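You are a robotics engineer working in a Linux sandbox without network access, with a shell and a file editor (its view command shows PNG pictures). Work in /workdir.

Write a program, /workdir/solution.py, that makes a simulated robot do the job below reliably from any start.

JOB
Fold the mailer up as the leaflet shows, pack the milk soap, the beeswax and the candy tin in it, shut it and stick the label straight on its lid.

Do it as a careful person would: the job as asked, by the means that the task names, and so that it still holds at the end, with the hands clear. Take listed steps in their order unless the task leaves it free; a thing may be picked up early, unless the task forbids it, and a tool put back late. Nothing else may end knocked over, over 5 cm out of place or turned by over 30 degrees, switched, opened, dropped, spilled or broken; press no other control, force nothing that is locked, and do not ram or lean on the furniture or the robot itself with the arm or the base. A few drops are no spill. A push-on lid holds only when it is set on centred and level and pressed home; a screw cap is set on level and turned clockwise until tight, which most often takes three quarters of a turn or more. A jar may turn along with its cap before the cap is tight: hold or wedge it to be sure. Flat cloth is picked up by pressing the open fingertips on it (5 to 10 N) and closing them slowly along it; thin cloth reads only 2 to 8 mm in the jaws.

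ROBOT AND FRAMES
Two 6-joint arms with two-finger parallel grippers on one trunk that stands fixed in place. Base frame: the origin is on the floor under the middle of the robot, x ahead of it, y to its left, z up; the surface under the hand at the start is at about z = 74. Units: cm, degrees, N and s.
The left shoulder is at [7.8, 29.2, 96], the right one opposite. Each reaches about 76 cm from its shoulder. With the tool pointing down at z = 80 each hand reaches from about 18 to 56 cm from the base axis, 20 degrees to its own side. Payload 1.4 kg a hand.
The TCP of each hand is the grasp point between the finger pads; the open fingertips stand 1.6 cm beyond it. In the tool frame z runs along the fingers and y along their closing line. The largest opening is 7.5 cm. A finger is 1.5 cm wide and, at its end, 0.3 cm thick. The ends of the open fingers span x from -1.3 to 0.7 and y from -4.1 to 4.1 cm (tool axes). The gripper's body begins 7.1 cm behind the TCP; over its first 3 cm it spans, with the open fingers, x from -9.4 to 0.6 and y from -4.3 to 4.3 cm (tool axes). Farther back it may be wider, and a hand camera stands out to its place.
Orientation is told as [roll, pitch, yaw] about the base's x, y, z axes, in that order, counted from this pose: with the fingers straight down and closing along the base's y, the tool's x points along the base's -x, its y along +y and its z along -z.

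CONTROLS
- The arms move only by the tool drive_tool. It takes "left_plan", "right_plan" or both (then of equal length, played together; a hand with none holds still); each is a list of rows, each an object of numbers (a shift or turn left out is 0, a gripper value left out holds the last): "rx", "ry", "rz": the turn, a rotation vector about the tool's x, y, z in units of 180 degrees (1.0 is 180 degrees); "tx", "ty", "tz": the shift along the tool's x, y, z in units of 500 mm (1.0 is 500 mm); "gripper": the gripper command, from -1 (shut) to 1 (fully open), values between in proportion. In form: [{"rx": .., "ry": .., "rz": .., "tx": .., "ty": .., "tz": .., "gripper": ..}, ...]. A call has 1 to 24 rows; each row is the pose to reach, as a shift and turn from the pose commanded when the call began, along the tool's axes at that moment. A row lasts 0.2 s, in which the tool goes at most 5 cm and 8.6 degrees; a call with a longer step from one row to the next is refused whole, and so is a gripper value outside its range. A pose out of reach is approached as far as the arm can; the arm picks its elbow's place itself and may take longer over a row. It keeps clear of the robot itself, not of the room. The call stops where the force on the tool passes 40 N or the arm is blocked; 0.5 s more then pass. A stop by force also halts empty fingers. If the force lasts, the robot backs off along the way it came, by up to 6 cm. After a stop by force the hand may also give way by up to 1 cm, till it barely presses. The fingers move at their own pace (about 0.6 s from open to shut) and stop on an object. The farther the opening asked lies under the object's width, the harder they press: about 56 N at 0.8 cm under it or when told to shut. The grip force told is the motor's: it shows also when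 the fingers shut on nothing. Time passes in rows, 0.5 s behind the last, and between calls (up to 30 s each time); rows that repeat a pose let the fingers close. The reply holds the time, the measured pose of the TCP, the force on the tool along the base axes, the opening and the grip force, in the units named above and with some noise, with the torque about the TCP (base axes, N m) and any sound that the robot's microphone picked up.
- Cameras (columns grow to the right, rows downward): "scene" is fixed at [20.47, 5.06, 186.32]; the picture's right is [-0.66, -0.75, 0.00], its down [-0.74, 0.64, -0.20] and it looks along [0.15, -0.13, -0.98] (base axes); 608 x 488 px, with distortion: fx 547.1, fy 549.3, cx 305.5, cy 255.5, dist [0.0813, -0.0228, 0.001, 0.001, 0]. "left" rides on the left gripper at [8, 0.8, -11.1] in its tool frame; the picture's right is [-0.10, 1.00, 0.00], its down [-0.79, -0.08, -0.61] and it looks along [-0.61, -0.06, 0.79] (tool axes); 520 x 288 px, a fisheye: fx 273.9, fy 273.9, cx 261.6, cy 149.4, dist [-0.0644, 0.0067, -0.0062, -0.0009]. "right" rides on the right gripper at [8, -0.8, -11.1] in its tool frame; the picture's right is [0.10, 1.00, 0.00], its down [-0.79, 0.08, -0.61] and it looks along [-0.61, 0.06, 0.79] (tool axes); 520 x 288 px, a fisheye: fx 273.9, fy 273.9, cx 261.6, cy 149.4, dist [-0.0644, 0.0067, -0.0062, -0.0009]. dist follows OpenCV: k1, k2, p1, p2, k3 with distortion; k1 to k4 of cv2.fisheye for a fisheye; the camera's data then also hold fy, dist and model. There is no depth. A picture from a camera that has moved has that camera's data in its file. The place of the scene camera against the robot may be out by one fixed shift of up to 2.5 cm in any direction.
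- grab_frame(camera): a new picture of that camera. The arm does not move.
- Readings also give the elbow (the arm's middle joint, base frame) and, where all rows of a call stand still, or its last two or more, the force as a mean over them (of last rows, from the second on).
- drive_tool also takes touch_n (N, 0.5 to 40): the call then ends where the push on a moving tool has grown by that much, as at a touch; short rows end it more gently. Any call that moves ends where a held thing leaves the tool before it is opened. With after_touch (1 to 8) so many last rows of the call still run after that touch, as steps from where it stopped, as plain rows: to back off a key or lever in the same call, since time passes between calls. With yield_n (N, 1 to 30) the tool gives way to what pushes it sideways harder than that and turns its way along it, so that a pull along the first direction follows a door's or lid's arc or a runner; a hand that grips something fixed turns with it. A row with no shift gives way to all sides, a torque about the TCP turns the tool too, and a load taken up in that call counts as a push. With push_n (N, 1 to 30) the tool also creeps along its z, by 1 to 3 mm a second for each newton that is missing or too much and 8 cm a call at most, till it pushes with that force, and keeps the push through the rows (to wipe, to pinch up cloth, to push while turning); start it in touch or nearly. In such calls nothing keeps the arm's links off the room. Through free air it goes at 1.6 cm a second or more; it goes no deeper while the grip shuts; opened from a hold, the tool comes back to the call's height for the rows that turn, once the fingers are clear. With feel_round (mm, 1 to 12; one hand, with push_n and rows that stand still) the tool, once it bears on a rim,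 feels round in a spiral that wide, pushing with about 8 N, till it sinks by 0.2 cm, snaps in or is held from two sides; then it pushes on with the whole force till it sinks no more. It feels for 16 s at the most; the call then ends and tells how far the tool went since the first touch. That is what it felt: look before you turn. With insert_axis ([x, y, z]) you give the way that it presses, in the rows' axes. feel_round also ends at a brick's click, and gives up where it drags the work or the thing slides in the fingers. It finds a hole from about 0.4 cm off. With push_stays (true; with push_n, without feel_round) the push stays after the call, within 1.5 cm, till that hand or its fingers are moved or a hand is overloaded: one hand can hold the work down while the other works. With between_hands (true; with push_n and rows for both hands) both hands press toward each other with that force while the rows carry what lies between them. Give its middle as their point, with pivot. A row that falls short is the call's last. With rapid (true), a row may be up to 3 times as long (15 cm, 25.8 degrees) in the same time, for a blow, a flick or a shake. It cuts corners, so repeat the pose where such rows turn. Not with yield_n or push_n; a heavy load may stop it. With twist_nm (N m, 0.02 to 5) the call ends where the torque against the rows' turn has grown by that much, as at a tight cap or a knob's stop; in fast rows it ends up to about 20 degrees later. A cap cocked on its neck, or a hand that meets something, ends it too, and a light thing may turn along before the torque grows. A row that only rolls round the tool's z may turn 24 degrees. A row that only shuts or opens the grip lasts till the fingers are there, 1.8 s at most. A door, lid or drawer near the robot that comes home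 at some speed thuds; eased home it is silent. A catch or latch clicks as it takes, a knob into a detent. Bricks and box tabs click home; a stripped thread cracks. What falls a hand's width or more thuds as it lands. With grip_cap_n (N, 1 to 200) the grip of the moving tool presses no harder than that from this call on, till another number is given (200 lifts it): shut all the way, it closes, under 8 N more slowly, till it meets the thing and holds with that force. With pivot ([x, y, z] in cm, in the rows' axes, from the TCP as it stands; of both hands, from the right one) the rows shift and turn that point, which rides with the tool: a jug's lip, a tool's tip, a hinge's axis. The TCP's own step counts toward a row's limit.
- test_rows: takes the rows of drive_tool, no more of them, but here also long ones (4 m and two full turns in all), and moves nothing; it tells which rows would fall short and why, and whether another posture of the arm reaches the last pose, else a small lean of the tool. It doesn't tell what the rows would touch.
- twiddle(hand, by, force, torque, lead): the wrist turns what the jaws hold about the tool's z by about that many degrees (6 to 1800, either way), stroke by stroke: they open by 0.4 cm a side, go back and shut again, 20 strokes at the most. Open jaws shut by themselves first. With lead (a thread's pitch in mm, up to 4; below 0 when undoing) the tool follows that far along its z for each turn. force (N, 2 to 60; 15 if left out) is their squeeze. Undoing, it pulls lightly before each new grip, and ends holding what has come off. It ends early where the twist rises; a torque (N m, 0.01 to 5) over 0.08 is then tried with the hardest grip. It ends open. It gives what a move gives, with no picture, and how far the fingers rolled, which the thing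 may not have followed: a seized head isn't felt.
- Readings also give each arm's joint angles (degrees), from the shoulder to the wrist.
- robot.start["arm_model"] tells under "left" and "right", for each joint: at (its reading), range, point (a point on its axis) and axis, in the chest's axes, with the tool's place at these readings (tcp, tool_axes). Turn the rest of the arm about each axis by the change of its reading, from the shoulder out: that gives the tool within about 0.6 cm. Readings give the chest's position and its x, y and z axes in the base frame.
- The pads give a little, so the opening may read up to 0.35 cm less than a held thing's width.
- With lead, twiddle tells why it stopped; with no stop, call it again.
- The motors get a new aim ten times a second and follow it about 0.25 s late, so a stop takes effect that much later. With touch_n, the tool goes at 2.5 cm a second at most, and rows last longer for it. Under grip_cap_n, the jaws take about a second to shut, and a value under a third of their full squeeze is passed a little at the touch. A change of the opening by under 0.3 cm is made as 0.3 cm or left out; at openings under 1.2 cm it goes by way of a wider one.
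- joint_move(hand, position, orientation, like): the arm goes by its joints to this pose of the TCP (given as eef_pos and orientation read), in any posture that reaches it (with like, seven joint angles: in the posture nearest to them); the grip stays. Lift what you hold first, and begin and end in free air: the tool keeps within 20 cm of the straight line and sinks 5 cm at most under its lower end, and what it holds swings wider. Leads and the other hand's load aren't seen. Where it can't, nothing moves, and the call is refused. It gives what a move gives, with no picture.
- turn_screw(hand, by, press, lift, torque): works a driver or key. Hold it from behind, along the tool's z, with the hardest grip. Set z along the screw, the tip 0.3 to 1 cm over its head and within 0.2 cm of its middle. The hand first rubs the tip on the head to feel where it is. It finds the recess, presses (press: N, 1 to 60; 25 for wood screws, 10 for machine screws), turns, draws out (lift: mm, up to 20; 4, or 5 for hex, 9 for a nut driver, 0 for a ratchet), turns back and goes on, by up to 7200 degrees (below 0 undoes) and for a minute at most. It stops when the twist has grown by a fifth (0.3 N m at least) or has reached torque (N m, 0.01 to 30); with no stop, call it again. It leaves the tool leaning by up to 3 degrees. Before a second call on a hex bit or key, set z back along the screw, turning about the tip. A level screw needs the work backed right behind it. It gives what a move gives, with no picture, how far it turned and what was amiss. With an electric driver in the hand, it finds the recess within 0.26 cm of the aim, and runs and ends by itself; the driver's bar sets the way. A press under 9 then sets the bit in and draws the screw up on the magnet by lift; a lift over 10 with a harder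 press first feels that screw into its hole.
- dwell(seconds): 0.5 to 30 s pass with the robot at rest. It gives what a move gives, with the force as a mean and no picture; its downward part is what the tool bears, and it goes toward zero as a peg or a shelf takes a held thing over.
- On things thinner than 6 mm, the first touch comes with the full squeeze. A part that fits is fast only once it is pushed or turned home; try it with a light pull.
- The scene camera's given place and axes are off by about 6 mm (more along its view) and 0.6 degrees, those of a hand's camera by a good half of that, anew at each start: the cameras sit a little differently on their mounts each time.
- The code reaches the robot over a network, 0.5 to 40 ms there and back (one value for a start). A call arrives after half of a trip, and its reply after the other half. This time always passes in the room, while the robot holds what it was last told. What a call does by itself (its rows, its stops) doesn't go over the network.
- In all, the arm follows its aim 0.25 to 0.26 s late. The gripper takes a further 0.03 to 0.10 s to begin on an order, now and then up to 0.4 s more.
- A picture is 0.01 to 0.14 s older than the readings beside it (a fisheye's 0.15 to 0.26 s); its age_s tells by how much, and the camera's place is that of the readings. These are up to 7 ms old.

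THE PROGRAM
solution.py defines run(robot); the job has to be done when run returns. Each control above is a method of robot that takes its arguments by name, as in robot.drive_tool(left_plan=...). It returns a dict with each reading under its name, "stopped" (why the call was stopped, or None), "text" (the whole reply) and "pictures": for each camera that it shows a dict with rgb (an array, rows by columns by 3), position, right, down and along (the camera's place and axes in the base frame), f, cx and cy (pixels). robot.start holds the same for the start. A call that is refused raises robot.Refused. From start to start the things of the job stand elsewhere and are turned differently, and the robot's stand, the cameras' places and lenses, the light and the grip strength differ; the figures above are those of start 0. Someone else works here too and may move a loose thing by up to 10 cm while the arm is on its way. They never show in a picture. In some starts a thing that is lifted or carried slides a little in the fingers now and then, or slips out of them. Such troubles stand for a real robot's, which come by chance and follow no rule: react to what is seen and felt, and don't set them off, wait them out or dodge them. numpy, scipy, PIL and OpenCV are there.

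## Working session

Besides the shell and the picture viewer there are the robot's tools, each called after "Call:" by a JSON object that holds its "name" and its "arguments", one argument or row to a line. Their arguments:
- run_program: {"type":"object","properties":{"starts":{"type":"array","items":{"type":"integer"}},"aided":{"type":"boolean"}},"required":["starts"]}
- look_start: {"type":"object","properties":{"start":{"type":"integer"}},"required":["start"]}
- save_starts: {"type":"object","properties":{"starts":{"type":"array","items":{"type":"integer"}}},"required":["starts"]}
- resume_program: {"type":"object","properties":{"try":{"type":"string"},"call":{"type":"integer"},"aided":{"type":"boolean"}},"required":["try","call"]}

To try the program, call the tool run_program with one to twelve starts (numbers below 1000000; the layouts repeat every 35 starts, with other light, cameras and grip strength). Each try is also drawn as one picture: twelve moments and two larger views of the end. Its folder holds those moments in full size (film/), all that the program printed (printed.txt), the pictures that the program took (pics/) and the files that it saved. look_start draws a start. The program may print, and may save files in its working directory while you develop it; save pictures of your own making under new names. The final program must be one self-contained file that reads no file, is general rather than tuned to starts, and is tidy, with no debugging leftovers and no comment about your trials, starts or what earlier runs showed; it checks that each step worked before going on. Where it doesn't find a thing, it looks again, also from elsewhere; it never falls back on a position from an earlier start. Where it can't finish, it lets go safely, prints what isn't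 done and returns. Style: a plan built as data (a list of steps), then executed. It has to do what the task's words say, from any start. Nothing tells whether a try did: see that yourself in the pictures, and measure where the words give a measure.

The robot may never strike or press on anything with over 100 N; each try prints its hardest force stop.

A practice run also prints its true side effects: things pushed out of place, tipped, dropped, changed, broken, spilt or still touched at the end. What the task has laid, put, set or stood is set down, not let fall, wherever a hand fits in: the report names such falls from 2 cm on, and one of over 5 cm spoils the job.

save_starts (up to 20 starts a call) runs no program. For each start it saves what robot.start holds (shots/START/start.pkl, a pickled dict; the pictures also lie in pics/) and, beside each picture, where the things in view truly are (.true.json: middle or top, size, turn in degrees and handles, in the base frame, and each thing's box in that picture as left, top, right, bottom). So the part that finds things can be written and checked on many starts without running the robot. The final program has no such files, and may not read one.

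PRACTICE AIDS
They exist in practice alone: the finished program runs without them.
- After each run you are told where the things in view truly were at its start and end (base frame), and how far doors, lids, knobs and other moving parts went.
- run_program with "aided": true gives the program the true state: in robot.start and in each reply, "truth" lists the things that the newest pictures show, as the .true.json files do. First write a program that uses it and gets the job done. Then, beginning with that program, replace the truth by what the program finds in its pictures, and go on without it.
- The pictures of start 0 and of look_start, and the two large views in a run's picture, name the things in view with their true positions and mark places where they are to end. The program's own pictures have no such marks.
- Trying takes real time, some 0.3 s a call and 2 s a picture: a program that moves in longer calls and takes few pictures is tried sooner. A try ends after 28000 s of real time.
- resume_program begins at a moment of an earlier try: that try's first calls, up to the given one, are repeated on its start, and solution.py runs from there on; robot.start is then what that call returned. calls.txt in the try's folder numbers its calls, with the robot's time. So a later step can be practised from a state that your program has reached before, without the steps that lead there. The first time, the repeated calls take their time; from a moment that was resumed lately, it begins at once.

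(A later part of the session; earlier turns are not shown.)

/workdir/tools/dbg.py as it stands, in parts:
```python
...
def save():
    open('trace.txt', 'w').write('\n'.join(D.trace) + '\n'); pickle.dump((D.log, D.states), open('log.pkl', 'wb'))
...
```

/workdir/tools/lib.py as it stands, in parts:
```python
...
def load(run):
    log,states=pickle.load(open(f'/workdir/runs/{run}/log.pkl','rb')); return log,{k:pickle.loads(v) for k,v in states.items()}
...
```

Call:
{"name": "run_program", "arguments": {
  "starts": [106,112,129,130,132,133,134,135,136,137,138,139],
  "aided": false
}}

```text
start 106: the program ran to its end; ended at 1238 s after 528 calls; force stops 0; side effects: none; picture: runs/064_start106/film.png
truly, at the start (base frame, cm): mailer middle [25.2, -2.1, 74.1], turned -76.0 degrees; milk soap middle [49.1, 21.9, 75.0], turned 170.0 degrees; mailer inside top [25.6, -2.0, 74.3], turned -76.0 degrees; beeswax middle [30.3, 29.2, 74.8], turned -46.0 degrees; candy tin middle [56.0, 32.4, 74.9], turned 59.0 degrees; label middle [39.0, -42.4, 81.5], turned -92.0 degrees; mailer right outer wall middle [28.2, -14.3, 74.1], turned to -0.0 degrees (shut 90.0, open 0.0); mailer right front ear middle [19.4, -15.4, 74.1], turned to -0.0 degrees (shut 90.0, open 0.0); mailer right wall top middle [29.1, -17.8, 74.1], turned to 0.0 degrees (shut 90.0, open 0.0); mailer left back ear middle [30.9, 11.2, 74.1], turned to 0.0 degrees (shut 90.0, open 0.0); mailer right back ear middle [36.5, -11.2, 74.1], turned to 0.0 degrees (shut 90.0, open 0.0); mailer front wall middle [16.6, -4.2, 74.1], turned to -0.0 degrees (shut 90.0, open 0.0); mailer left lid wing middle [39.8, 12.4, 74.1], turned to 0.0 degrees (shut 90.0, open 0.0); mailer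 left inner wall middle [20.5, 17.0, 74.1], turned to 0.0 degrees (shut 90.0, open 0.0); mailer back wall middle [33.8, 0.0, 74.1], turned to -0.0 degrees (shut 90.0, open 0.0); mailer right inner wall middle [29.9, -21.2, 74.1], turned to 0.0 degrees (shut 90.0, open 0.0)
truly, at the end (base frame, cm): mailer inside top [45.2, -2.2, 74.3], turned -89.0 degrees; candy tin middle [44.9, -1.1, 75.2], turned 39.0 degrees; label middle [45.3, -2.5, 80.6], turned -89.0 degrees; label feeder middle [42.8, -42.5, 77.7], turned -92.0 degrees
truly, parts that move: mailer right outer wall turns from 90 (shut) to 0 (open) degrees: -0 at the start, -0 to 90.4 on the way, 89.6 at the end; mailer right front ear turns from 90 (shut) to 0 (open) degrees: -0 at the start, -23.3 to 162 on the way, 89.5 at the end; mailer right wall top turns from 90 (shut) to 0 (open) degrees: 0 at the start, 0 to 89 on the way, 88 at the end; mailer left back ear turns from 90 (shut) to 0 (open) degrees: 0 at the start, -25.7 to 162.9 on the way, 89.5 at the end; mailer right back ear turns from 90 (shut) to 0 (open) degrees: 0 at the start, -25.7 to 147.3 on the way, 89.5 at the end; mailer front wall turns from 90 (shut) to 0 (open) degrees: -0 at the start, -0 to 145 on the way, 89.4 at the end; mailer left lid wing turns from 90 (shut) to 0 (open) degrees: 0 at the start, -0.5 to 92.4 on the way, 89.1 at the end; mailer left inner wall turns from 90 (shut) to 0 (open) degrees: 0 at the start, 0 to 110.5 on the way, 87.2 at the end
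The label lies 0.5 cm off the middle of the lid, turned by 0 degrees.
The mailer is folded, packed, shut and labelled.

start 112: the program ran to its end; ended at 1106 s after 499 calls; force stops 0; side effects: none; picture: runs/064_start112/film.png
truly, at the start (base frame, cm): mailer middle [32.6, -16.4, 74.1], turned -74.0 degrees; milk soap middle [27.4, 38.8, 75.0], turned 65.0 degrees; mailer inside top [33.0, -16.3, 74.3], turned -74.0 degrees; beeswax middle [44.6, 17.9, 74.8], turned -10.0 degrees; candy tin middle [48.9, 36.4, 74.9], turned -165.0 degrees; label middle [57.2, -38.5, 81.5], turned -92.0 degrees; mailer front wall middle [24.1, -18.9, 74.1], turned to 0.0 degrees (shut 90.0, open 0.0); mailer left outer wall middle [29.2, -4.3, 74.1], turned to -0.0 degrees (shut 90.0, open 0.0); mailer back wall middle [41.2, -14.0, 74.1], turned to -0.0 degrees (shut 90.0, open 0.0); mailer left front ear middle [21.0, -7.8, 74.1], turned to -0.0 degrees (shut 90.0, open 0.0); mailer left wall top middle [28.2, -0.9, 74.1], turned to 0.0 degrees (shut 90.0, open 0.0); mailer left back ear middle [37.9, -3.0, 74.1], turned to 0.0 degrees (shut 90.0, open 0.0); mailer right outer wall middle [36.1, -28.5, 74.1], turned to -0.0 degrees (shut 90.0, open 0.0); mailer left inner wall middle [27.2, 2.5, 74.1], turned to 0.0 degrees (shut 90.0, open 0.0); mailer right front ear middle [27.4, -29.9, 74.1], turned to -0.0 degrees (shut 90.0, open 0.0); mailer right back ear middle [44.2, -25.1, 74.1], turned to 0.0 degrees (shut 90.0, open 0.0)
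truly, at the end (base frame, cm): mailer inside top [44.5, -6.4, 74.3], turned -92.0 degrees; candy tin middle [44.4, -6.3, 75.2], turned 178.0 degrees; label middle [44.5, -6.9, 80.6], turned -92.0 degrees; mailer right wall top middle [43.7, -15.4, 80.7], turned to 89.8 degrees (shut 90.0, open 0.0); mailer right outer wall middle [43.7, -15.7, 77.4], turned to 89.6 degrees (shut 90.0, open 0.0); mailer right inner wall middle [43.7, -15.0, 77.5], turned to 89.6 degrees (shut 90.0, open 0.0); mailer right lid wing middle [43.9, -14.6, 78.0], turned to 89.1 degrees (shut 90.0, open 0.0)
truly, parts that move: mailer front wall turns from 90 (shut) to 0 (open) degrees: 0 at the start, 0 to 147 on the way, 89.4 at the end; mailer left outer wall turns from 90 (shut) to 0 (open) degrees: -0 at the start, -0 to 90.4 on the way, 89.6 at the end; mailer back wall turns from 90 (shut) to 0 (open) degrees: -0 at the start, -0 to 147.1 on the way, 90.9 at the end; mailer left front ear turns from 90 (shut) to 0 (open) degrees: -0 at the start, -27.9 to 160.3 on the way, 89.5 at the end; mailer left wall top turns from 90 (shut) to 0 (open) degrees: 0 at the start, 0 to 98.2 on the way, 93 at the end; mailer left back ear turns from 90 (shut) to 0 (open) degrees: 0 at the start, -27.9 to 167.7 on the way, 89.5 at the end; mailer right outer wall turns from 90 (shut) to 0 (open) degrees: -0 at the start, -0 to 90.4 on the way, 89.6 at the end; mailer left inner wall turns from 90 (shut) to 0 (open) degrees: 0 at the start, 0 to 106.8 on the way, 86.4 at the end
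Trouble in "turn the blank across the table": the left hand is 0.0 cm open
The label lies 0.7 cm off the middle of the lid, turned by 0 degrees.
The mailer is folded, packed, shut and labelled.

start 129: the program ran to its end; ended at 1110 s after 496 calls; force stops 0; side effects: none; picture: runs/064_start129/film.png
truly, at the start (base frame, cm): mailer middle [42.2, -6.4, 74.1], turned -120.0 degrees; milk soap middle [41.9, 23.9, 75.0], turned -129.0 degrees; mailer inside top [42.6, -6.6, 74.3], turned -120.0 degrees; beeswax middle [64.5, 6.3, 74.8], turned -111.0 degrees; candy tin middle [57.8, 31.2, 74.9], turned -178.0 degrees; label middle [67.6, -49.9, 81.5], turned -63.0 degrees; mailer right front ear middle [28.9, -11.9, 74.1], turned to -0.0 degrees (shut 90.0, open 0.0); mailer right outer wall middle [35.9, -17.3, 74.1], turned to -0.0 degrees (shut 90.0, open 0.0); mailer right wall top middle [34.1, -20.4, 74.1], turned to 0.0 degrees (shut 90.0, open 0.0); mailer left front ear middle [40.4, 8.0, 74.1], turned to -0.0 degrees (shut 90.0, open 0.0); mailer front wall middle [34.5, -1.9, 74.1], turned to 0.0 degrees (shut 90.0, open 0.0); mailer right inner wall middle [32.3, -23.4, 74.1], turned to 0.0 degrees (shut 90.0, open 0.0); mailer right back ear middle [44.0, -20.7, 74.1], turned to 0.0 degrees (shut 90.0, open 0.0); mailer left outer wall middle [48.5, 4.5, 74.1], turned to -0.0 degrees (shut 90.0, open 0.0); mailer back wall middle [49.9, -10.9, 74.1], turned to -0.0 degrees (shut 90.0, open 0.0); mailer left wall top middle [50.3, 7.6, 74.1], turned to 0.0 degrees (shut 90.0, open 0.0)
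truly, at the end (base frame, cm): mailer inside top [44.4, -0.3, 74.3], turned -90.0 degrees; candy tin middle [44.5, 0.0, 75.2], turned -177.0 degrees; label middle [45.0, -0.5, 80.7], turned -91.0 degrees
truly, parts that move: mailer right front ear turns from 90 (shut) to 0 (open) degrees: -0 at the start, -20.9 to 162.3 on the way, 89.5 at the end; mailer right outer wall turns from 90 (shut) to 0 (open) degrees: -0 at the start, -0 to 90.4 on the way, 89.6 at the end; mailer right wall top turns from 90 (shut) to 0 (open) degrees: 0 at the start, 0 to 93.6 on the way, 87.7 at the end; mailer left front ear turns from 90 (shut) to 0 (open) degrees: -0 at the start, -20.9 to 161.4 on the way, 89.5 at the end; mailer front wall turns from 90 (shut) to 0 (open) degrees: 0 at the start, 0 to 144.1 on the way, 89.4 at the end; mailer right inner wall turns from 90 (shut) to 0 (open) degrees: 0 at the start, 0 to 111.4 on the way, 91.7 at the end; mailer right back ear turns from 90 (shut) to 0 (open) degrees: 0 at the start, -26 to 150.7 on the way, 89.5 at the end; mailer left outer wall turns from 90 (shut) to 0 (open) degrees: -0 at the start, -0 to 90.4 on the way, 89.6 at the end
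The label lies 1.1 cm off the middle of the lid, turned by 0 degrees.
The mailer is folded, packed, shut and labelled.

start 130: the program ran to its end; ended at 1323 s after 585 calls; force stops 0; side effects: none; picture: runs/064_start130/film.png
truly, at the start (base frame, cm): mailer middle [28.1, 2.4, 74.1], turned -104.0 degrees; milk soap middle [57.2, 26.2, 75.0], turned -44.0 degrees; mailer inside top [28.5, 2.3, 74.3], turned -104.0 degrees; beeswax middle [46.1, 21.4, 74.8], turned -34.0 degrees; candy tin middle [30.2, 34.5, 74.9], turned 52.0 degrees; label middle [47.6, -45.4, 81.5], turned -64.0 degrees; mailer right back ear middle [33.9, -10.9, 74.1], turned to 0.0 degrees (shut 90.0, open 0.0); mailer left wall top middle [32.0, 18.1, 74.1], turned to 0.0 degrees (shut 90.0, open 0.0); mailer left inner wall middle [32.9, 21.5, 74.1], turned to 0.0 degrees (shut 90.0, open 0.0); mailer left outer wall middle [31.2, 14.6, 74.1], turned to -0.0 degrees (shut 90.0, open 0.0); mailer right outer wall middle [25.1, -9.8, 74.1], turned to -0.0 degrees (shut 90.0, open 0.0); mailer right wall top middle [24.3, -13.3, 74.1], turned to 0.0 degrees (shut 90.0, open 0.0); mailer left back ear middle [39.4, 11.4, 74.1], turned to 0.0 degrees (shut 90.0, open 0.0); mailer right inner wall middle [23.4, -16.7, 74.1], turned to 0.0 degrees (shut 90.0, open 0.0); mailer right lid wing middle [42.7, -12.1, 74.1], turned to 0.0 degrees (shut 90.0, open 0.0); mailer back wall middle [36.8, 0.2, 74.1], turned to -0.0 degrees (shut 90.0, open 0.0)
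truly, at the end (base frame, cm): mailer inside top [45.8, -2.0, 74.3], turned -88.0 degrees; candy tin middle [46.2, -1.7, 75.2], turned -6.0 degrees; label middle [45.5, -1.9, 80.6], turned -88.0 degrees; label feeder middle [51.0, -43.7, 77.7], turned -64.0 degrees
truly, parts that move: mailer right back ear turns from 90 (shut) to 0 (open) degrees: 0 at the start, -24.9 to 148.2 on the way, 89.5 at the end; mailer left wall top turns from 90 (shut) to 0 (open) degrees: 0 at the start, 0 to 98 on the way, 90.9 at the end; mailer left inner wall turns from 90 (shut) to 0 (open) degrees: 0 at the start, 0 to 110.9 on the way, 89.3 at the end; mailer left outer wall turns from 90 (shut) to 0 (open) degrees: -0 at the start, -0 to 90.4 on the way, 89.6 at the end; mailer right outer wall turns from 90 (shut) to 0 (open) degrees: -0 at the start, -0 to 90.4 on the way, 89.6 at the end; mailer right wall top turns from 90 (shut) to 0 (open) degrees: 0 at the start, 0 to 90.4 on the way, 88.6 at the end; mailer left back ear turns from 90 (shut) to 0 (open) degrees: 0 at the start, -24.9 to 160.8 on the way, 89.5 at the end; mailer right inner wall turns from 90 (shut) to 0 (open) degrees: 0 at the start, 0 to 111.6 on the way, 90.7 at the end
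Trouble in "shut the lid with its wings and its flap inside": the wings and the flap are not all inside the box
The label lies 0.2 cm off the middle of the lid, turned by 1 degrees.
The mailer is folded, packed, shut and labelled.

start 132: the program ran to its end; ended at 1063 s after 494 calls; force stops 1, the hardest at 40 N; side effects: none; picture: runs/064_start132/film.png
truly, at the start (base frame, cm): mailer middle [36.0, 7.4, 74.1], turned -62.0 degrees; milk soap middle [39.5, 27.3, 75.0], turned 176.0 degrees; mailer inside top [36.4, 7.6, 74.3], turned -62.0 degrees; beeswax middle [64.3, 35.1, 74.8], turned 8.0 degrees; candy tin middle [40.9, 44.1, 74.9], turned 145.0 degrees; label middle [43.6, -36.4, 81.5], turned -56.0 degrees; mailer front wall middle [28.2, 3.2, 74.1], turned to 0.0 degrees (shut 90.0, open 0.0); mailer right front ear middle [33.7, -6.9, 74.1], turned to -0.0 degrees (shut 90.0, open 0.0); mailer right outer wall middle [42.0, -3.7, 74.1], turned to -0.0 degrees (shut 90.0, open 0.0); mailer right wall top middle [43.7, -6.9, 74.1], turned to 0.0 degrees (shut 90.0, open 0.0); mailer left front ear middle [22.8, 13.4, 74.1], turned to -0.0 degrees (shut 90.0, open 0.0); mailer right inner wall middle [45.3, -10.0, 74.1], turned to 0.0 degrees (shut 90.0, open 0.0); mailer left outer wall middle [30.0, 18.5, 74.1], turned to -0.0 degrees (shut 90.0, open 0.0); mailer back wall middle [43.9, 11.6, 74.1], turned to -0.0 degrees (shut 90.0, open 0.0); mailer right back ear middle [49.2, 1.4, 74.1], turned to 0.0 degrees (shut 90.0, open 0.0); mailer left wall top middle [28.3, 21.6, 74.1], turned to 0.0 degrees (shut 90.0, open 0.0)
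truly, at the end (base frame, cm): mailer inside top [45.9, -2.0, 74.3], turned -94.0 degrees; candy tin middle [45.8, -1.2, 75.2], turned 111.0 degrees; label middle [45.7, -2.1, 80.6], turned -94.0 degrees; label feeder middle [46.8, -34.3, 77.7], turned -56.0 degrees; mailer right wall top middle [44.9, -11.0, 80.7], turned to 89.2 degrees (shut 90.0, open 0.0)
truly, parts that move: mailer front wall turns from 90 (shut) to 0 (open) degrees: 0 at the start, 0 to 147.1 on the way, 89.4 at the end; mailer right front ear turns from 90 (shut) to 0 (open) degrees: -0 at the start, -27.9 to 161.1 on the way, 89.5 at the end; mailer right outer wall turns from 90 (shut) to 0 (open) degrees: -0 at the start, -0 to 90.4 on the way, 89.6 at the end; mailer right wall top turns from 90 (shut) to 0 (open) degrees: 0 at the start, 0 to 97.5 on the way, 89.2 at the end; mailer left front ear turns from 90 (shut) to 0 (open) degrees: -0 at the start, -27.9 to 159.8 on the way, 89.5 at the end; mailer right inner wall turns from 90 (shut) to 0 (open) degrees: 0 at the start, 0 to 110.6 on the way, 90.2 at the end; mailer left outer wall turns from 90 (shut) to 0 (open) degrees: -0 at the start, -0 to 90.4 on the way, 89.6 at the end; mailer back wall turns from 90 (shut) to 0 (open) degrees: -0 at the start, -0 to 146 on the way, 90.9 at the end
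Trouble in "fold the right ears in": stopped in row 3 (right hand): the force on the tool passed its limit at 40 N (the readings are from after the stop); the commanded pose is now the measured one
The label lies 0.4 cm off the middle of the lid, turned by 1 degrees.
The mailer is folded, packed, shut and labelled.

start 133: the program ran to its end; ended at 422 s after 143 calls; force stops 0; side effects: none; picture: runs/064_start133/film.png
truly, at the start (base frame, cm): mailer middle [38.9, -1.3, 74.1], turned -99.0 degrees; milk soap middle [42.3, 24.6, 75.0], turned -20.0 degrees; mailer inside top [39.3, -1.3, 74.3], turned -99.0 degrees; beeswax middle [56.7, 21.8, 74.8], turned -180.0 degrees; candy tin middle [59.3, 37.0, 74.9], turned -98.0 degrees; label middle [55.8, -31.3, 81.5], turned -74.0 degrees; mailer left inner wall middle [41.8, 18.2, 74.1], turned to 0.0 degrees (shut 90.0, open 0.0); mailer left front ear middle [32.0, 11.4, 74.1], turned to -0.0 degrees (shut 90.0, open 0.0); mailer left wall top middle [41.3, 14.7, 74.1], turned to 0.0 degrees (shut 90.0, open 0.0); mailer right front ear middle [28.5, -11.3, 74.1], turned to -0.0 degrees (shut 90.0, open 0.0); mailer left outer wall middle [40.8, 11.2, 74.1], turned to -0.0 degrees (shut 90.0, open 0.0); mailer right outer wall middle [37.0, -13.7, 74.1], turned to -0.0 degrees (shut 90.0, open 0.0); mailer right wall top middle [36.5, -17.3, 74.1], turned to 0.0 degrees (shut 90.0, open 0.0); mailer front wall middle [30.1, 0.1, 74.1], turned to 0.0 degrees (shut 90.0, open 0.0); mailer right inner wall middle [35.9, -20.8, 74.1], turned to 0.0 degrees (shut 90.0, open 0.0); mailer right back ear middle [45.8, -14.0, 74.1], turned to 0.0 degrees (shut 90.0, open 0.0)
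truly, at the end (base frame, cm): mailer middle [38.9, -1.3, 74.1], turned -99.0 degrees; milk soap middle [41.9, 51.3, 75.0], turned 31.0 degrees; mailer inside top [39.3, -1.3, 74.3], turned -99.0 degrees; beeswax middle [56.6, 22.0, 74.8], turned 178.0 degrees; candy tin middle [59.3, 37.0, 74.9], turned -98.0 degrees; label middle [55.8, -31.3, 81.5], turned -74.0 degrees; mailer right inner wall middle [35.9, -20.8, 74.1], turned to 0.0 degrees (shut 90.0, open 0.0); mailer right wall top middle [36.5, -17.3, 74.1], turned to 0.0 degrees (shut 90.0, open 0.0); mailer left inner wall middle [41.8, 18.2, 74.1], turned to 0.0 degrees (shut 90.0, open 0.0); mailer right front ear middle [28.5, -11.3, 74.1], turned to -0.0 degrees (shut 90.0, open 0.0); mailer left front ear middle [32.0, 11.4, 74.1], turned to -0.0 degrees (shut 90.0, open 0.0); mailer right outer wall middle [37.0, -13.7, 74.1], turned to -0.0 degrees (shut 90.0, open 0.0); mailer left wall top middle [41.3, 14.7, 74.1], turned to 0.0 degrees (shut 90.0, open 0.0)
truly, parts that move: mailer left inner wall turns from 90 (shut) to 0 (open) degrees: 0 at the start, 0 to 0 on the way, 0 at the end; mailer left front ear turns from 90 (shut) to 0 (open) degrees: -0 at the start, -0 to -0 on the way, -0 at the end; mailer left wall top turns from 90 (shut) to 0 (open) degrees: 0 at the start, 0 to 0 on the way, 0 at the end; mailer right front ear turns from 90 (shut) to 0 (open) degrees: -0 at the start, -0 to -0 on the way, -0 at the end; mailer left outer wall turns from 90 (shut) to 0 (open) degrees: -0 at the start, -0 to -0 on the way, -0 at the end; mailer right outer wall turns from 90 (shut) to 0 (open) degrees: -0 at the start, -0 to -0 on the way, -0 at the end; mailer right wall top turns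 from 90 (shut) to 0 (open) degrees: 0 at the start, 0 to 0 on the way, 0 at the end; mailer front wall turns from 90 (shut) to 0 (open) degrees: 0 at the start, 0 to 0 on the way, 0 at the end
Trouble in "turn the blank across the table": the beeswax has moved
Trouble in "turn the blank across the table": the beeswax has moved
Trouble in "turn the blank across the table": the beeswax has moved
Trouble in "turn the blank across the table": the beeswax has moved
Trouble in "turn the blank across the table": the beeswax has moved
Trouble in "turn the blank across the table": the beeswax has moved
Not done: turn the blank across the table; calibrate the arms again; lift the front wall; lift the back wall; fold the back wall up; fold the front wall up; place the mailer for its right side; stand the back wall upright; fold the right ears in; stand the back wall upright; lift the right wall; roll the right wall over the ears; click the right wall home; place the mailer for its left side; fold the left ears in; lift the left wall; roll the left wall over the ears; click the left wall home; place the box for packing; pack the milk soap; pack the beeswax; pack the candy tin; place the box for closing; shut the lid with its wings and its flap inside; peel the label off; lay the label on the lid; press the label down

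start 134: the program ran to its end; ended at 1208 s after 542 calls; force stops 0; side effects: none; picture: runs/064_start134/film.png
truly, at the start (base frame, cm): mailer middle [41.2, -16.3, 74.1], turned -102.0 degrees; milk soap middle [45.4, 18.4, 75.0], turned -10.0 degrees; mailer inside top [41.5, -16.3, 74.3], turned -102.0 degrees; beeswax middle [63.7, 27.2, 74.8], turned -67.0 degrees; candy tin middle [33.7, 4.1, 74.9], turned -5.0 degrees; label middle [65.3, -43.2, 81.5], turned -109.0 degrees; mailer front wall middle [32.5, -14.5, 74.1], turned to 0.0 degrees (shut 90.0, open 0.0); mailer right front ear middle [30.2, -25.7, 74.1], turned to -0.0 degrees (shut 90.0, open 0.0); mailer right outer wall middle [38.6, -28.6, 74.1], turned to -0.0 degrees (shut 90.0, open 0.0); mailer left front ear middle [34.9, -3.2, 74.1], turned to -0.0 degrees (shut 90.0, open 0.0); mailer right wall top middle [37.9, -32.1, 74.1], turned to 0.0 degrees (shut 90.0, open 0.0); mailer right inner wall middle [37.2, -35.6, 74.1], turned to 0.0 degrees (shut 90.0, open 0.0); mailer left outer wall middle [43.7, -3.9, 74.1], turned to -0.0 degrees (shut 90.0, open 0.0); mailer back wall middle [49.9, -18.1, 74.1], turned to -0.0 degrees (shut 90.0, open 0.0); mailer right back ear middle [47.4, -29.3, 74.1], turned to 0.0 degrees (shut 90.0, open 0.0); mailer left wall top middle [44.4, -0.4, 74.1], turned to 0.0 degrees (shut 90.0, open 0.0)
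truly, at the end (base frame, cm): mailer inside top [43.9, 0.1, 74.3], turned -92.0 degrees; candy tin middle [43.4, 0.9, 75.2], turned 33.0 degrees; label middle [43.9, -0.1, 80.6], turned -92.0 degrees
truly, parts that move: mailer front wall turns from 90 (shut) to 0 (open) degrees: 0 at the start, 0 to 145.5 on the way, 89.4 at the end; mailer right front ear turns from 90 (shut) to 0 (open) degrees: -0 at the start, -24.7 to 162.4 on the way, 89.5 at the end; mailer right outer wall turns from 90 (shut) to 0 (open) degrees: -0 at the start, -0 to 90.4 on the way, 89.6 at the end; mailer left front ear turns from 90 (shut) to 0 (open) degrees: -0 at the start, -24.7 to 161.2 on the way, 89.5 at the end; mailer right wall top turns from 90 (shut) to 0 (open) degrees: 0 at the start, 0 to 97.8 on the way, 86.2 at the end; mailer right inner wall turns from 90 (shut) to 0 (open) degrees: 0 at the start, 0 to 110.8 on the way, 93.2 at the end; mailer left outer wall turns from 90 (shut) to 0 (open) degrees: -0 at the start, -0 to 90.4 on the way, 89.6 at the end; mailer back wall turns from 90 (shut) to 0 (open) degrees: -0 at the start, -0 to 147.8 on the way, 90.9 at the end
Trouble in "lift the front wall": the front stands at only 9 degrees
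The label lies 0.5 cm off the middle of the lid, turned by 0 degrees.
The mailer is folded, packed, shut and labelled.

start 135: the program ran to its end; ended at 1118 s after 507 calls; force stops 1, the hardest at 40 N; side effects: none; picture: runs/064_start135/film.png
truly, at the start (base frame, cm): mailer middle [47.2, -13.2, 74.1], turned -58.0 degrees; milk soap middle [38.9, 33.7, 75.0], turned -74.0 degrees; mailer inside top [47.5, -13.0, 74.3], turned -58.0 degrees; beeswax middle [60.7, 25.8, 74.8], turned 170.0 degrees; candy tin middle [39.2, 16.7, 74.9], turned 3.0 degrees; label middle [66.6, -45.6, 81.5], turned -88.0 degrees; mailer left inner wall middle [36.8, 3.5, 74.1], turned to 0.0 degrees (shut 90.0, open 0.0); mailer left wall top middle [38.6, 0.5, 74.1], turned to 0.0 degrees (shut 90.0, open 0.0); mailer left outer wall middle [40.5, -2.5, 74.1], turned to -0.0 degrees (shut 90.0, open 0.0); mailer left front ear middle [33.7, -8.1, 74.1], turned to -0.0 degrees (shut 90.0, open 0.0); mailer right front ear middle [45.7, -27.6, 74.1], turned to -0.0 degrees (shut 90.0, open 0.0); mailer left back ear middle [48.6, 1.1, 74.1], turned to 0.0 degrees (shut 90.0, open 0.0); mailer front wall middle [39.6, -17.9, 74.1], turned to 0.0 degrees (shut 90.0, open 0.0); mailer left lid wing middle [56.6, 5.1, 74.1], turned to 0.0 degrees (shut 90.0, open 0.0); mailer right wall top middle [55.7, -27.0, 74.1], turned to 0.0 degrees (shut 90.0, open 0.0); mailer right inner wall middle [57.5, -30.0, 74.1], turned to 0.0 degrees (shut 90.0, open 0.0)
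truly, at the end (base frame, cm): mailer inside top [45.6, -1.3, 74.3], turned -92.0 degrees; candy tin middle [45.2, -0.4, 75.2], turned 16.0 degrees; label middle [45.7, -1.3, 80.7], turned -92.0 degrees
truly, parts that move: mailer left inner wall turns from 90 (shut) to 0 (open) degrees: 0 at the start, 0 to 110.9 on the way, 86.8 at the end; mailer left wall top turns from 90 (shut) to 0 (open) degrees: 0 at the start, 0 to 98 on the way, 92.6 at the end; mailer left outer wall turns from 90 (shut) to 0 (open) degrees: -0 at the start, -0 to 90.4 on the way, 89.6 at the end; mailer left front ear turns from 90 (shut) to 0 (open) degrees: -0 at the start, -27.9 to 160.4 on the way, 89.5 at the end; mailer right front ear turns from 90 (shut) to 0 (open) degrees: -0 at the start, -27.9 to 161.6 on the way, 89.5 at the end; mailer left back ear turns from 90 (shut) to 0 (open) degrees: 0 at the start, -25.8 to 166.9 on the way, 89.5 at the end; mailer front wall turns from 90 (shut) to 0 (open) degrees: 0 at the start, 0 to 147.2 on the way, 89.4 at the end; mailer left lid wing turns from 90 (shut) to 0 (open) degrees: 0 at the start, 0 to 94 on the way, 89.1 at the end
Trouble in "press the label down": stopped in row 7 (left hand): the force on the tool passed its limit at 40 N (the readings are from after the stop); the commanded pose is now the measured one
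The label lies 0.6 cm off the middle of the lid, turned by 0 degrees.
The mailer is folded, packed, shut and labelled.

start 136: the program ran to its end; ended at 1249 s after 568 calls; force stops 0; side effects: none; picture: runs/064_start136/film.png
truly, at the start (base frame, cm): mailer middle [44.3, -6.5, 74.1], turned -72.0 degrees; milk soap middle [59.2, 17.5, 75.0], turned -5.0 degrees; mailer inside top [44.7, -6.4, 74.3], turned -72.0 degrees; beeswax middle [56.4, 28.8, 74.8], turned 32.0 degrees; candy tin middle [67.9, 19.4, 74.9], turned -112.0 degrees; label middle [55.6, -50.6, 81.5], turned -66.0 degrees; mailer front wall middle [35.9, -9.3, 74.1], turned to 0.0 degrees (shut 90.0, open 0.0); mailer right front ear middle [39.5, -20.2, 74.1], turned to -0.0 degrees (shut 90.0, open 0.0); mailer left front ear middle [32.4, 1.7, 74.1], turned to -0.0 degrees (shut 90.0, open 0.0); mailer right outer wall middle [48.2, -18.5, 74.1], turned to -0.0 degrees (shut 90.0, open 0.0); mailer right wall top middle [49.3, -21.9, 74.1], turned to 0.0 degrees (shut 90.0, open 0.0); mailer right inner wall middle [50.4, -25.3, 74.1], turned to 0.0 degrees (shut 90.0, open 0.0); mailer left outer wall middle [40.5, 5.4, 74.1], turned to -0.0 degrees (shut 90.0, open 0.0); mailer left wall top middle [39.3, 8.9, 74.1], turned to 0.0 degrees (shut 90.0, open 0.0); mailer back wall middle [52.8, -3.8, 74.1], turned to -0.0 degrees (shut 90.0, open 0.0); mailer right back ear middle [56.2, -14.8, 74.1], turned to 0.0 degrees (shut 90.0, open 0.0)
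truly, at the end (base frame, cm): mailer inside top [44.1, -1.6, 74.3], turned -93.0 degrees; candy tin middle [44.9, -0.8, 75.2], turned -177.0 degrees; label middle [44.0, -2.0, 80.7], turned -92.0 degrees; label feeder middle [59.0, -49.1, 77.7], turned -66.0 degrees
truly, parts that move: mailer front wall turns from 90 (shut) to 0 (open) degrees: 0 at the start, 0 to 147.5 on the way, 89.4 at the end; mailer right front ear turns from 90 (shut) to 0 (open) degrees: -0 at the start, -29.4 to 161.5 on the way, 89.5 at the end; mailer left front ear turns from 90 (shut) to 0 (open) degrees: -0 at the start, -29.4 to 160.3 on the way, 89.5 at the end; mailer right outer wall turns from 90 (shut) to 0 (open) degrees: -0 at the start, -0 to 90.4 on the way, 89.6 at the end; mailer right wall top turns from 90 (shut) to 0 (open) degrees: 0 at the start, 0 to 97.7 on the way, 91.2 at the end; mailer right inner wall turns from 90 (shut) to 0 (open) degrees: 0 at the start, 0 to 110.8 on the way, 88.2 at the end; mailer left outer wall turns from 90 (shut) to 0 (open) degrees: -0 at the start, -0 to 90.4 on the way, 89.6 at the end; mailer left wall top turns from 90 (shut) to 0 (open) degrees: 0 at the start, 0 to 98.1 on the way, 91.9 at the end
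Trouble in "pack the beeswax": the beeswax is not where it was
The label lies 0.5 cm off the middle of the lid, turned by 0 degrees.
The mailer is folded, packed, shut and labelled.

start 137: the program ran to its end; ended at 1105 s after 505 calls; force stops 0; side effects: none; picture: runs/064_start137/film.png
truly, at the start (base frame, cm): mailer middle [43.9, 5.0, 74.1], turned -112.0 degrees; milk soap middle [54.3, 36.5, 75.0], turned -141.0 degrees; mailer inside top [44.3, 4.9, 74.3], turned -112.0 degrees; beeswax middle [66.1, 26.0, 74.8], turned -40.0 degrees; candy tin middle [38.6, 27.5, 74.9], turned 54.0 degrees; label middle [45.3, -37.6, 81.5], turned -84.0 degrees; mailer right front ear middle [31.5, -2.5, 74.1], turned to -0.0 degrees (shut 90.0, open 0.0); mailer right wall top middle [37.9, -10.0, 74.1], turned to 0.0 degrees (shut 90.0, open 0.0); mailer right outer wall middle [39.3, -6.7, 74.1], turned to -0.0 degrees (shut 90.0, open 0.0); mailer right inner wall middle [36.6, -13.3, 74.1], turned to 0.0 degrees (shut 90.0, open 0.0); mailer left front ear middle [40.0, 18.9, 74.1], turned to -0.0 degrees (shut 90.0, open 0.0); mailer front wall middle [35.6, 8.3, 74.1], turned to 0.0 degrees (shut 90.0, open 0.0); mailer left outer wall middle [48.5, 16.7, 74.1], turned to -0.0 degrees (shut 90.0, open 0.0); mailer right back ear middle [47.8, -8.9, 74.1], turned to 0.0 degrees (shut 90.0, open 0.0); mailer left wall top middle [49.8, 20.1, 74.1], turned to 0.0 degrees (shut 90.0, open 0.0); mailer left inner wall middle [51.1, 23.3, 74.1], turned to 0.0 degrees (shut 90.0, open 0.0)
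truly, at the end (base frame, cm): mailer inside top [44.9, 2.5, 74.3], turned -84.0 degrees; candy tin middle [44.7, 3.5, 75.2], turned 47.0 degrees; label middle [44.6, 2.2, 80.6], turned -85.0 degrees; label feeder middle [49.1, -37.2, 77.7], turned -84.0 degrees
truly, parts that move: mailer right front ear turns from 90 (shut) to 0 (open) degrees: -0 at the start, -23 to 161.7 on the way, 89.5 at the end; mailer right wall top turns from 90 (shut) to 0 (open) degrees: 0 at the start, 0 to 97.6 on the way, 87.6 at the end; mailer right outer wall turns from 90 (shut) to 0 (open) degrees: -0 at the start, -0 to 90.4 on the way, 89.6 at the end; mailer right inner wall turns from 90 (shut) to 0 (open) degrees: 0 at the start, 0 to 111.5 on the way, 91.7 at the end; mailer left front ear turns from 90 (shut) to 0 (open) degrees: -0 at the start, -23 to 161.1 on the way, 89.5 at the end; mailer front wall turns from 90 (shut) to 0 (open) degrees: 0 at the start, 0 to 144.9 on the way, 89.4 at the end; mailer left outer wall turns from 90 (shut) to 0 (open) degrees: -0 at the start, -0 to 90.4 on the way, 89.6 at the end; mailer right back ear turns from 90 (shut) to 0 (open) degrees: 0 at the start, -27.9 to 151.8 on the way, 89.5 at the end
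The label lies 0.3 cm off the middle of the lid, turned by 0 degrees.
The mailer is folded, packed, shut and labelled.

start 138: the program ran to its end; ended at 1066 s after 477 calls; force stops 0; side effects: none; picture: runs/064_start138/film.png
truly, at the start (base frame, cm): mailer middle [27.4, 7.1, 74.1], turned -86.0 degrees; milk soap middle [53.8, 32.0, 75.0], turned -179.0 degrees; mailer inside top [27.8, 7.2, 74.3], turned -86.0 degrees; beeswax middle [47.2, 56.8, 74.8], turned 162.0 degrees; candy tin middle [25.2, 41.3, 74.9], turned 108.0 degrees; label middle [46.3, -30.2, 81.5], turned -103.0 degrees; mailer right outer wall middle [28.4, -5.4, 74.1], turned to -0.0 degrees (shut 90.0, open 0.0); mailer right front ear middle [19.6, -5.0, 74.1], turned to -0.0 degrees (shut 90.0, open 0.0); mailer right wall top middle [28.7, -9.0, 74.1], turned to 0.0 degrees (shut 90.0, open 0.0); mailer front wall middle [18.6, 6.4, 74.1], turned to 0.0 degrees (shut 90.0, open 0.0); mailer right back ear middle [37.1, -3.7, 74.1], turned to 0.0 degrees (shut 90.0, open 0.0); mailer back wall middle [36.3, 7.8, 74.1], turned to -0.0 degrees (shut 90.0, open 0.0); mailer right inner wall middle [29.0, -12.5, 74.1], turned to 0.0 degrees (shut 90.0, open 0.0); mailer left inner wall middle [25.9, 26.8, 74.1], turned to 0.0 degrees (shut 90.0, open 0.0); mailer right lid wing middle [45.9, -2.1, 74.1], turned to 0.0 degrees (shut 90.0, open 0.0); mailer left outer wall middle [26.5, 19.7, 74.1], turned to -0.0 degrees (shut 90.0, open 0.0)
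truly, at the end (base frame, cm): mailer inside top [44.8, -1.3, 74.3], turned -93.0 degrees; candy tin middle [45.8, -1.2, 75.2], turned 15.0 degrees; label middle [44.3, -1.6, 80.6], turned -92.0 degrees; label feeder middle [50.0, -31.0, 77.7], turned -103.0 degrees
truly, parts that move: mailer right outer wall turns from 90 (shut) to 0 (open) degrees: -0 at the start, -0 to 90.4 on the way, 89.6 at the end; mailer right front ear turns from 90 (shut) to 0 (open) degrees: -0 at the start, -28.2 to 161 on the way, 89.5 at the end; mailer right wall top turns from 90 (shut) to 0 (open) degrees: 0 at the start, 0 to 97.7 on the way, 89.8 at the end; mailer front wall turns from 90 (shut) to 0 (open) degrees: 0 at the start, 0 to 147.2 on the way, 89.4 at the end; mailer right back ear turns from 90 (shut) to 0 (open) degrees: 0 at the start, -28 to 151.8 on the way, 89.5 at the end; mailer back wall turns from 90 (shut) to 0 (open) degrees: -0 at the start, -0 to 147.2 on the way, 90.9 at the end; mailer right inner wall turns from 90 (shut) to 0 (open) degrees: 0 at the start, 0 to 110.7 on the way, 89.6 at the end; mailer left inner wall turns from 90 (shut) to 0 (open) degrees: 0 at the start, 0 to 111.4 on the way, 86.9 at the end
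The label lies 0.2 cm off the middle of the lid, turned by 0 degrees.
The mailer is folded, packed, shut and labelled.

start 139: the program ran to its end; ended at 1272 s after 564 calls; force stops 0; side effects: none; picture: runs/064_start139/film.png
truly, at the start (base frame, cm): mailer middle [37.4, 9.6, 74.1], turned -93.0 degrees; milk soap middle [51.8, 32.6, 75.0], turned 175.0 degrees; mailer inside top [37.8, 9.6, 74.3], turned -93.0 degrees; beeswax middle [42.2, 41.9, 74.8], turned 39.0 degrees; candy tin middle [30.6, 37.2, 74.9], turned 81.0 degrees; label middle [58.9, -19.0, 81.5], turned -105.0 degrees; mailer right front ear middle [28.0, -1.4, 74.1], turned to -0.0 degrees (shut 90.0, open 0.0); mailer right outer wall middle [36.7, -3.0, 74.1], turned to -0.0 degrees (shut 90.0, open 0.0); mailer right wall top middle [36.5, -6.6, 74.1], turned to 0.0 degrees (shut 90.0, open 0.0); mailer left front ear middle [29.3, 21.6, 74.1], turned to -0.0 degrees (shut 90.0, open 0.0); mailer right inner wall middle [36.3, -10.1, 74.1], turned to 0.0 degrees (shut 90.0, open 0.0); mailer left inner wall middle [38.5, 29.3, 74.1], turned to 0.0 degrees (shut 90.0, open 0.0); mailer front wall middle [28.6, 10.1, 74.1], turned to 0.0 degrees (shut 90.0, open 0.0); mailer left wall top middle [38.3, 25.8, 74.1], turned to 0.0 degrees (shut 90.0, open 0.0); mailer left outer wall middle [38.1, 22.2, 74.1], turned to -0.0 degrees (shut 90.0, open 0.0); mailer right back ear middle [45.5, -2.4, 74.1], turned to 0.0 degrees (shut 90.0, open 0.0)
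truly, at the end (base frame, cm): mailer inside top [47.0, -3.3, 74.3], turned -86.0 degrees; candy tin middle [46.5, -2.3, 75.2], turned 18.0 degrees; label middle [46.8, -3.3, 80.7], turned -86.0 degrees
truly, parts that move: mailer right front ear turns from 90 (shut) to 0 (open) degrees: -0 at the start, -27.9 to 160.7 on the way, 89.5 at the end; mailer right outer wall turns from 90 (shut) to 0 (open) degrees: -0 at the start, -0.4 to 90.4 on the way, 89.6 at the end; mailer right wall top turns from 90 (shut) to 0 (open) degrees: 0 at the start, 0 to 98.3 on the way, 91 at the end; mailer left front ear turns from 90 (shut) to 0 (open) degrees: -0 at the start, -27.9 to 160 on the way, 89.5 at the end; mailer right inner wall turns from 90 (shut) to 0 (open) degrees: 0 at the start, 0 to 111 on the way, 88.4 at the end; mailer left inner wall turns from 90 (shut) to 0 (open) degrees: 0 at the start, -0.2 to 111 on the way, 89.9 at the end; mailer front wall turns from 90 (shut) to 0 (open) degrees: 0 at the start, 0 to 147.1 on the way, 89.4 at the end; mailer left wall top turns from 90 (shut) to 0 (open) degrees: 0 at the start, -0.2 to 98.2 on the way, 89.6 at the end
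Trouble in "lay the label on the lid": the mailer has moved
The label lies 0.3 cm off the middle of the lid, turned by 0 degrees.
The mailer is folded, packed, shut and labelled.
```

```bash
cd /workdir; python3 - <<'E'
from PIL import Image, ImageDraw
import glob,os
fs=[f for f in sorted(glob.glob(f'runs/064_start133/pics/*.png')) if 'right' not in f]
print([os.path.basename(f) for f in fs])
fs=fs[-6:]
W=Image.new('RGB',(608*3,488*2))
for i,f in enumerate(fs):
    m=Image.open(f).convert('RGB'); ImageDraw.Draw(m).text((3,3),os.path.basename(f),fill='red'); W.paste(m,(608*(i%3),488*(i//3)))
W.save('/tmp/m.png')
E
```

```text
['000_left.png', '000_scene.png', '006_scene.png', '012_left.png', '015_left.png', '019_left.png', '022_left.png', '025_scene.png', '045_scene.png', '049_left.png', '061_scene.png', '066_left.png', '075_scene.png', '086_scene.png', '097_scene.png', '101_left.png', '110_scene.png', '114_left.png', '122_scene.png', '133_scene.png', '136_left.png', '145_scene.png', '149_left.png', '157_scene.png', '162_left.png']
```

View /tmp/m.png

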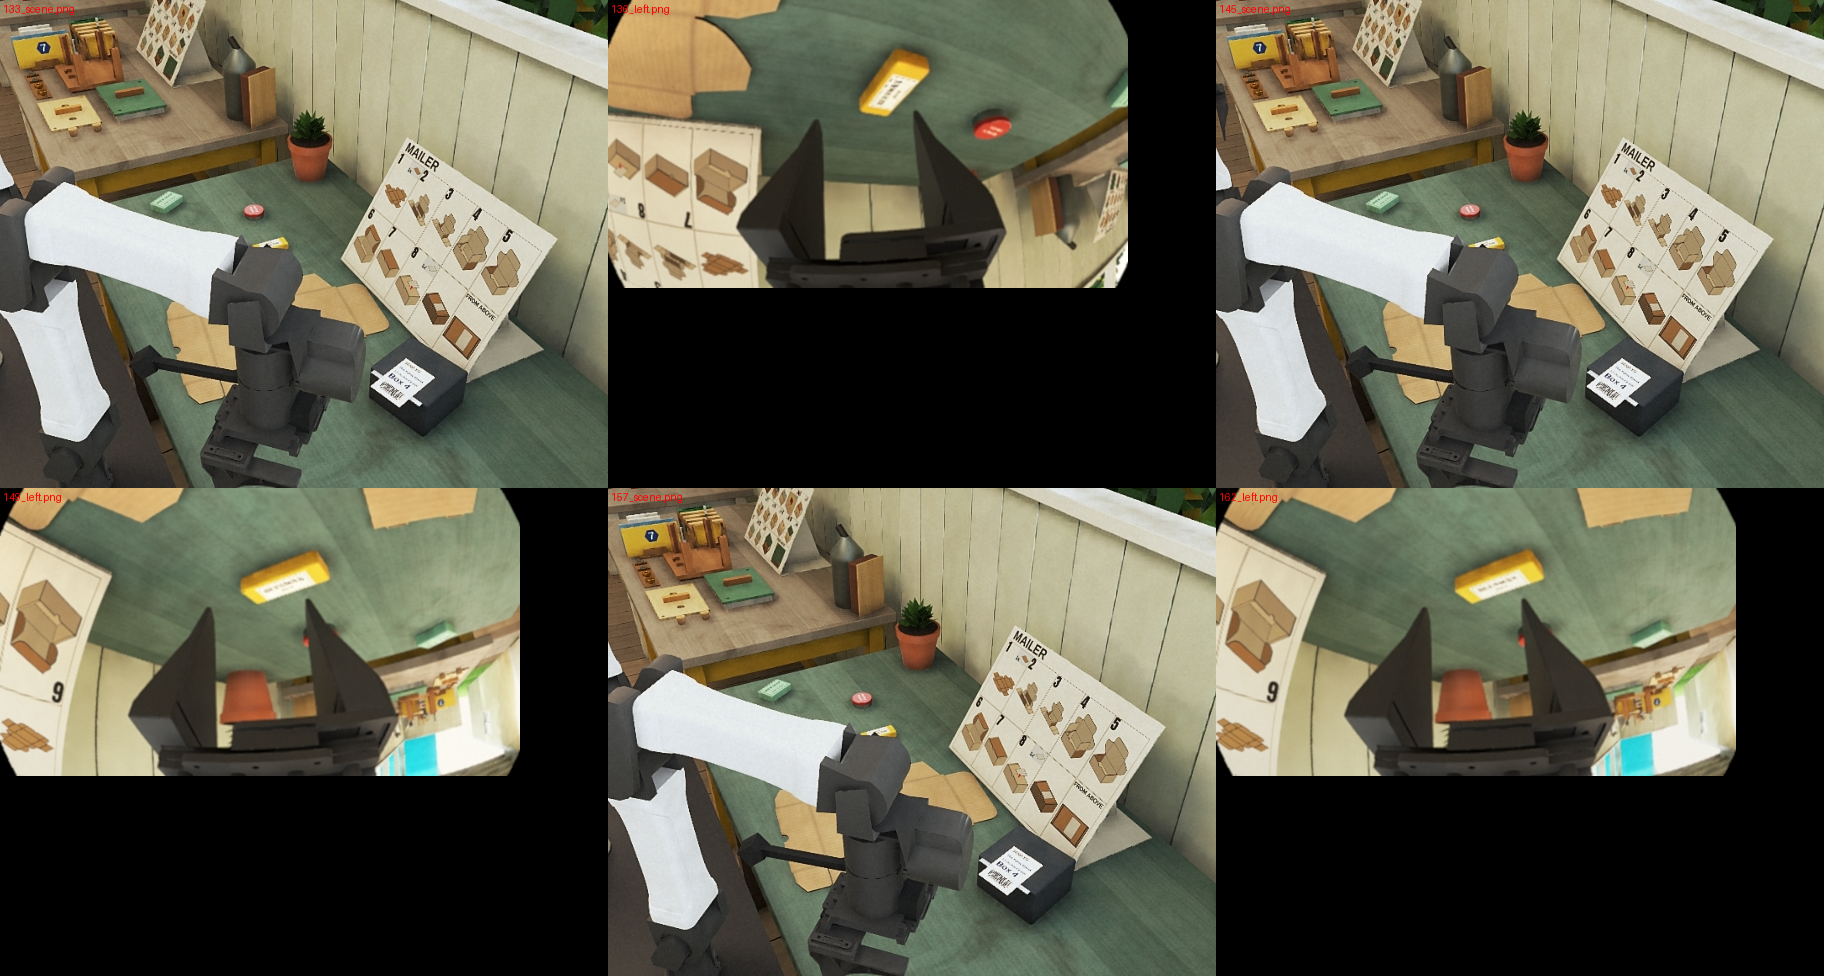

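```bash
cd /workdir; grep -n "def parked" -A12 src/20_arm.py; grep -n "^HULL\|^TOOL_ENDS\|^PAST\|def hull" -A3 src/20_arm.py | head -70; python3 - <<'E'
import json,glob,numpy as np
seen={}
for f in glob.glob('runs/06[234]_*/pics/000_scene.json')+glob.glob('shots/*/pics/000_scene.json'):
    s=int(f.split('/')[1].split('start')[-1]); seen[s]=np.round(json.load(open(f))['position'])
for l in range(35): print(l,[(s,list(map(int,seen[s]))) for s in sorted(seen) if s%35==l])
E
```

```text
120:    def parked(self, swing, width=0.0):
121-        """A goal high above the table, swung out to the arm's own side."""
122-        out = heading(self.sign * swing)
123-        return Goal(self.shoulder + 22 * out + 3 * UP, rot(self.sign * swing * UP) @ LEVEL, width,
124-                    ZERO, ZERO)
125-
126-    def hull(self, posture, width):
127-        """The ends of the capsules round the hand and the arm."""
128-        tip, axes, pivots, spindles = posture
129-        local = TOOL_ENDS + TOOL_SPREAD * np.asarray(width, float)[..., None, None, None]
130-        tool = np.einsum('...ij,...kej->...kei', axes, local * [1, self.sign, 1])
131-        shoulder, elbow, knuckle, wrist = (pivots[..., k, :] for k in (1, 2, 3, 4))
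132-        across, hinge = spindles[..., 3, :], self.sign * spindles[..., 4, :]
22:HULL_RADIUS = np.array([c[2] for c in 2 * FINGER_HULL + HAND_HULL] + [3.2, 2.8, 2.7, 4.6, 4.0])
23-GUARD_RADIUS = HULL_RADIUS + np.r_[9 * [0], 0.4, 0.4, 0, 0, 0, 0.3, 0, 0, 0.8, 0.8]   # arm to arm
24-FINGER_ENDS = np.array([c[:2] for c in FINGER_HULL])
25:TOOL_ENDS = np.r_[FINGER_ENDS, FINGER_ENDS * [1, -1, 1], [c[:2] for c in HAND_HULL]]
26-TOOL_SPREAD = np.r_[4 * [0.5], 4 * [-0.5], 6 * [0]][:, None, None] * Y
27:PAST_FINGERS = slice(8, None)
28-
29-
30-class Arm:
--
126:    def hull(self, posture, width):
127-        """The ends of the capsules round the hand and the arm."""
128-        tip, axes, pivots, spindles = posture
129-        local = TOOL_ENDS + TOOL_SPREAD * np.asarray(width, float)[..., None, None, None]
--
141:def hull_points(hull, count):
142-    along = np.linspace(0, 1, count)[:, None]
143-    return hull[..., :1, :] + along * (hull[..., 1:, :] - hull[..., :1, :])
144-
--
146:def hull_gap(a, b):
147-    distance = segment_distance(a[..., :, None, :, :], b[..., None, :, :, :])
148-    return (distance - GUARD_RADIUS[:, None] - GUARD_RADIUS).min((-1, -2))
149-
0 [(0, [20, 5, 186]), (70, [20, 5, 186])]
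1 [(1, [3, 35, 214]), (71, [-3, -14, 179]), (106, [7, -12, 182])]
2 [(2, [11, -2, 212]), (72, [8, 36, 209])]
3 [(3, [32, 7, 184]), (73, [15, 5, 177])]
4 [(4, [16, 25, 177]), (74, [14, 10, 182])]
5 [(5, [9, -5, 174]), (40, [1, 23, 209])]
6 [(6, [18, -2, 176]), (76, [13, -12, 174])]
7 [(7, [12, 14, 180]), (112, [11, 25, 176])]
8 [(8, [24, 8, 184]), (78, [31, 1, 179])]
9 [(9, [3, 22, 211]), (79, [-2, 7, 212])]
10 [(10, [14, 1, 173]), (45, [11, -7, 171])]
11 [(11, [2, 1, 176]), (46, [19, 19, 185])]
12 [(12, [30, 23, 182]), (47, [24, 6, 180])]
13 [(13, [22, -3, 179]), (48, [14, -9, 176])]
14 [(14, [17, 7, 185]), (49, [-8, 9, 217])]
15 [(15, [18, 7, 181]), (50, [4, 30, 175])]
16 [(16, [18, 48, 213]), (51, [35, 26, 184])]
17 [(17, [14, 6, 185]), (52, [4, 5, 182])]
18 [(18, [19, -24, 182]), (88, [16, 25, 183])]
19 [(19, [27, 29, 183]), (54, [19, 3, 183])]
20 [(20, [23, -4, 178]), (55, [29, 13, 180])]
21 [(21, [30, 21, 179]), (91, [17, -20, 216])]
22 [(22, [28, 39, 179]), (92, [-9, 13, 211])]
23 [(23, [20, 36, 180]), (58, [-3, 7, 212])]
24 [(24, [4, -18, 210]), (129, [14, -6, 177])]
25 [(25, [13, 12, 182]), (130, [19, -20, 181])]
26 [(26, [26, 29, 180]), (96, [33, 10, 184])]
27 [(27, [19, -6, 178]), (132, [9, 19, 181])]
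28 [(28, [17, -2, 182]), (133, [7, -92, 163])]
29 [(29, [27, 18, 180]), (134, [9, 27, 211])]
30 [(30, [12, -22, 215]), (135, [31, 1, 184])]
31 [(31, [27, 29, 182]), (136, [22, 26, 181])]
32 [(32, [-2, 99, 214]), (137, [33, 1, 181])]
33 [(33, [16, 8, 185]), (138, [17, 35, 183])]
34 [(34, [30, 12, 179]), (139, [25, 0, 175])]
```

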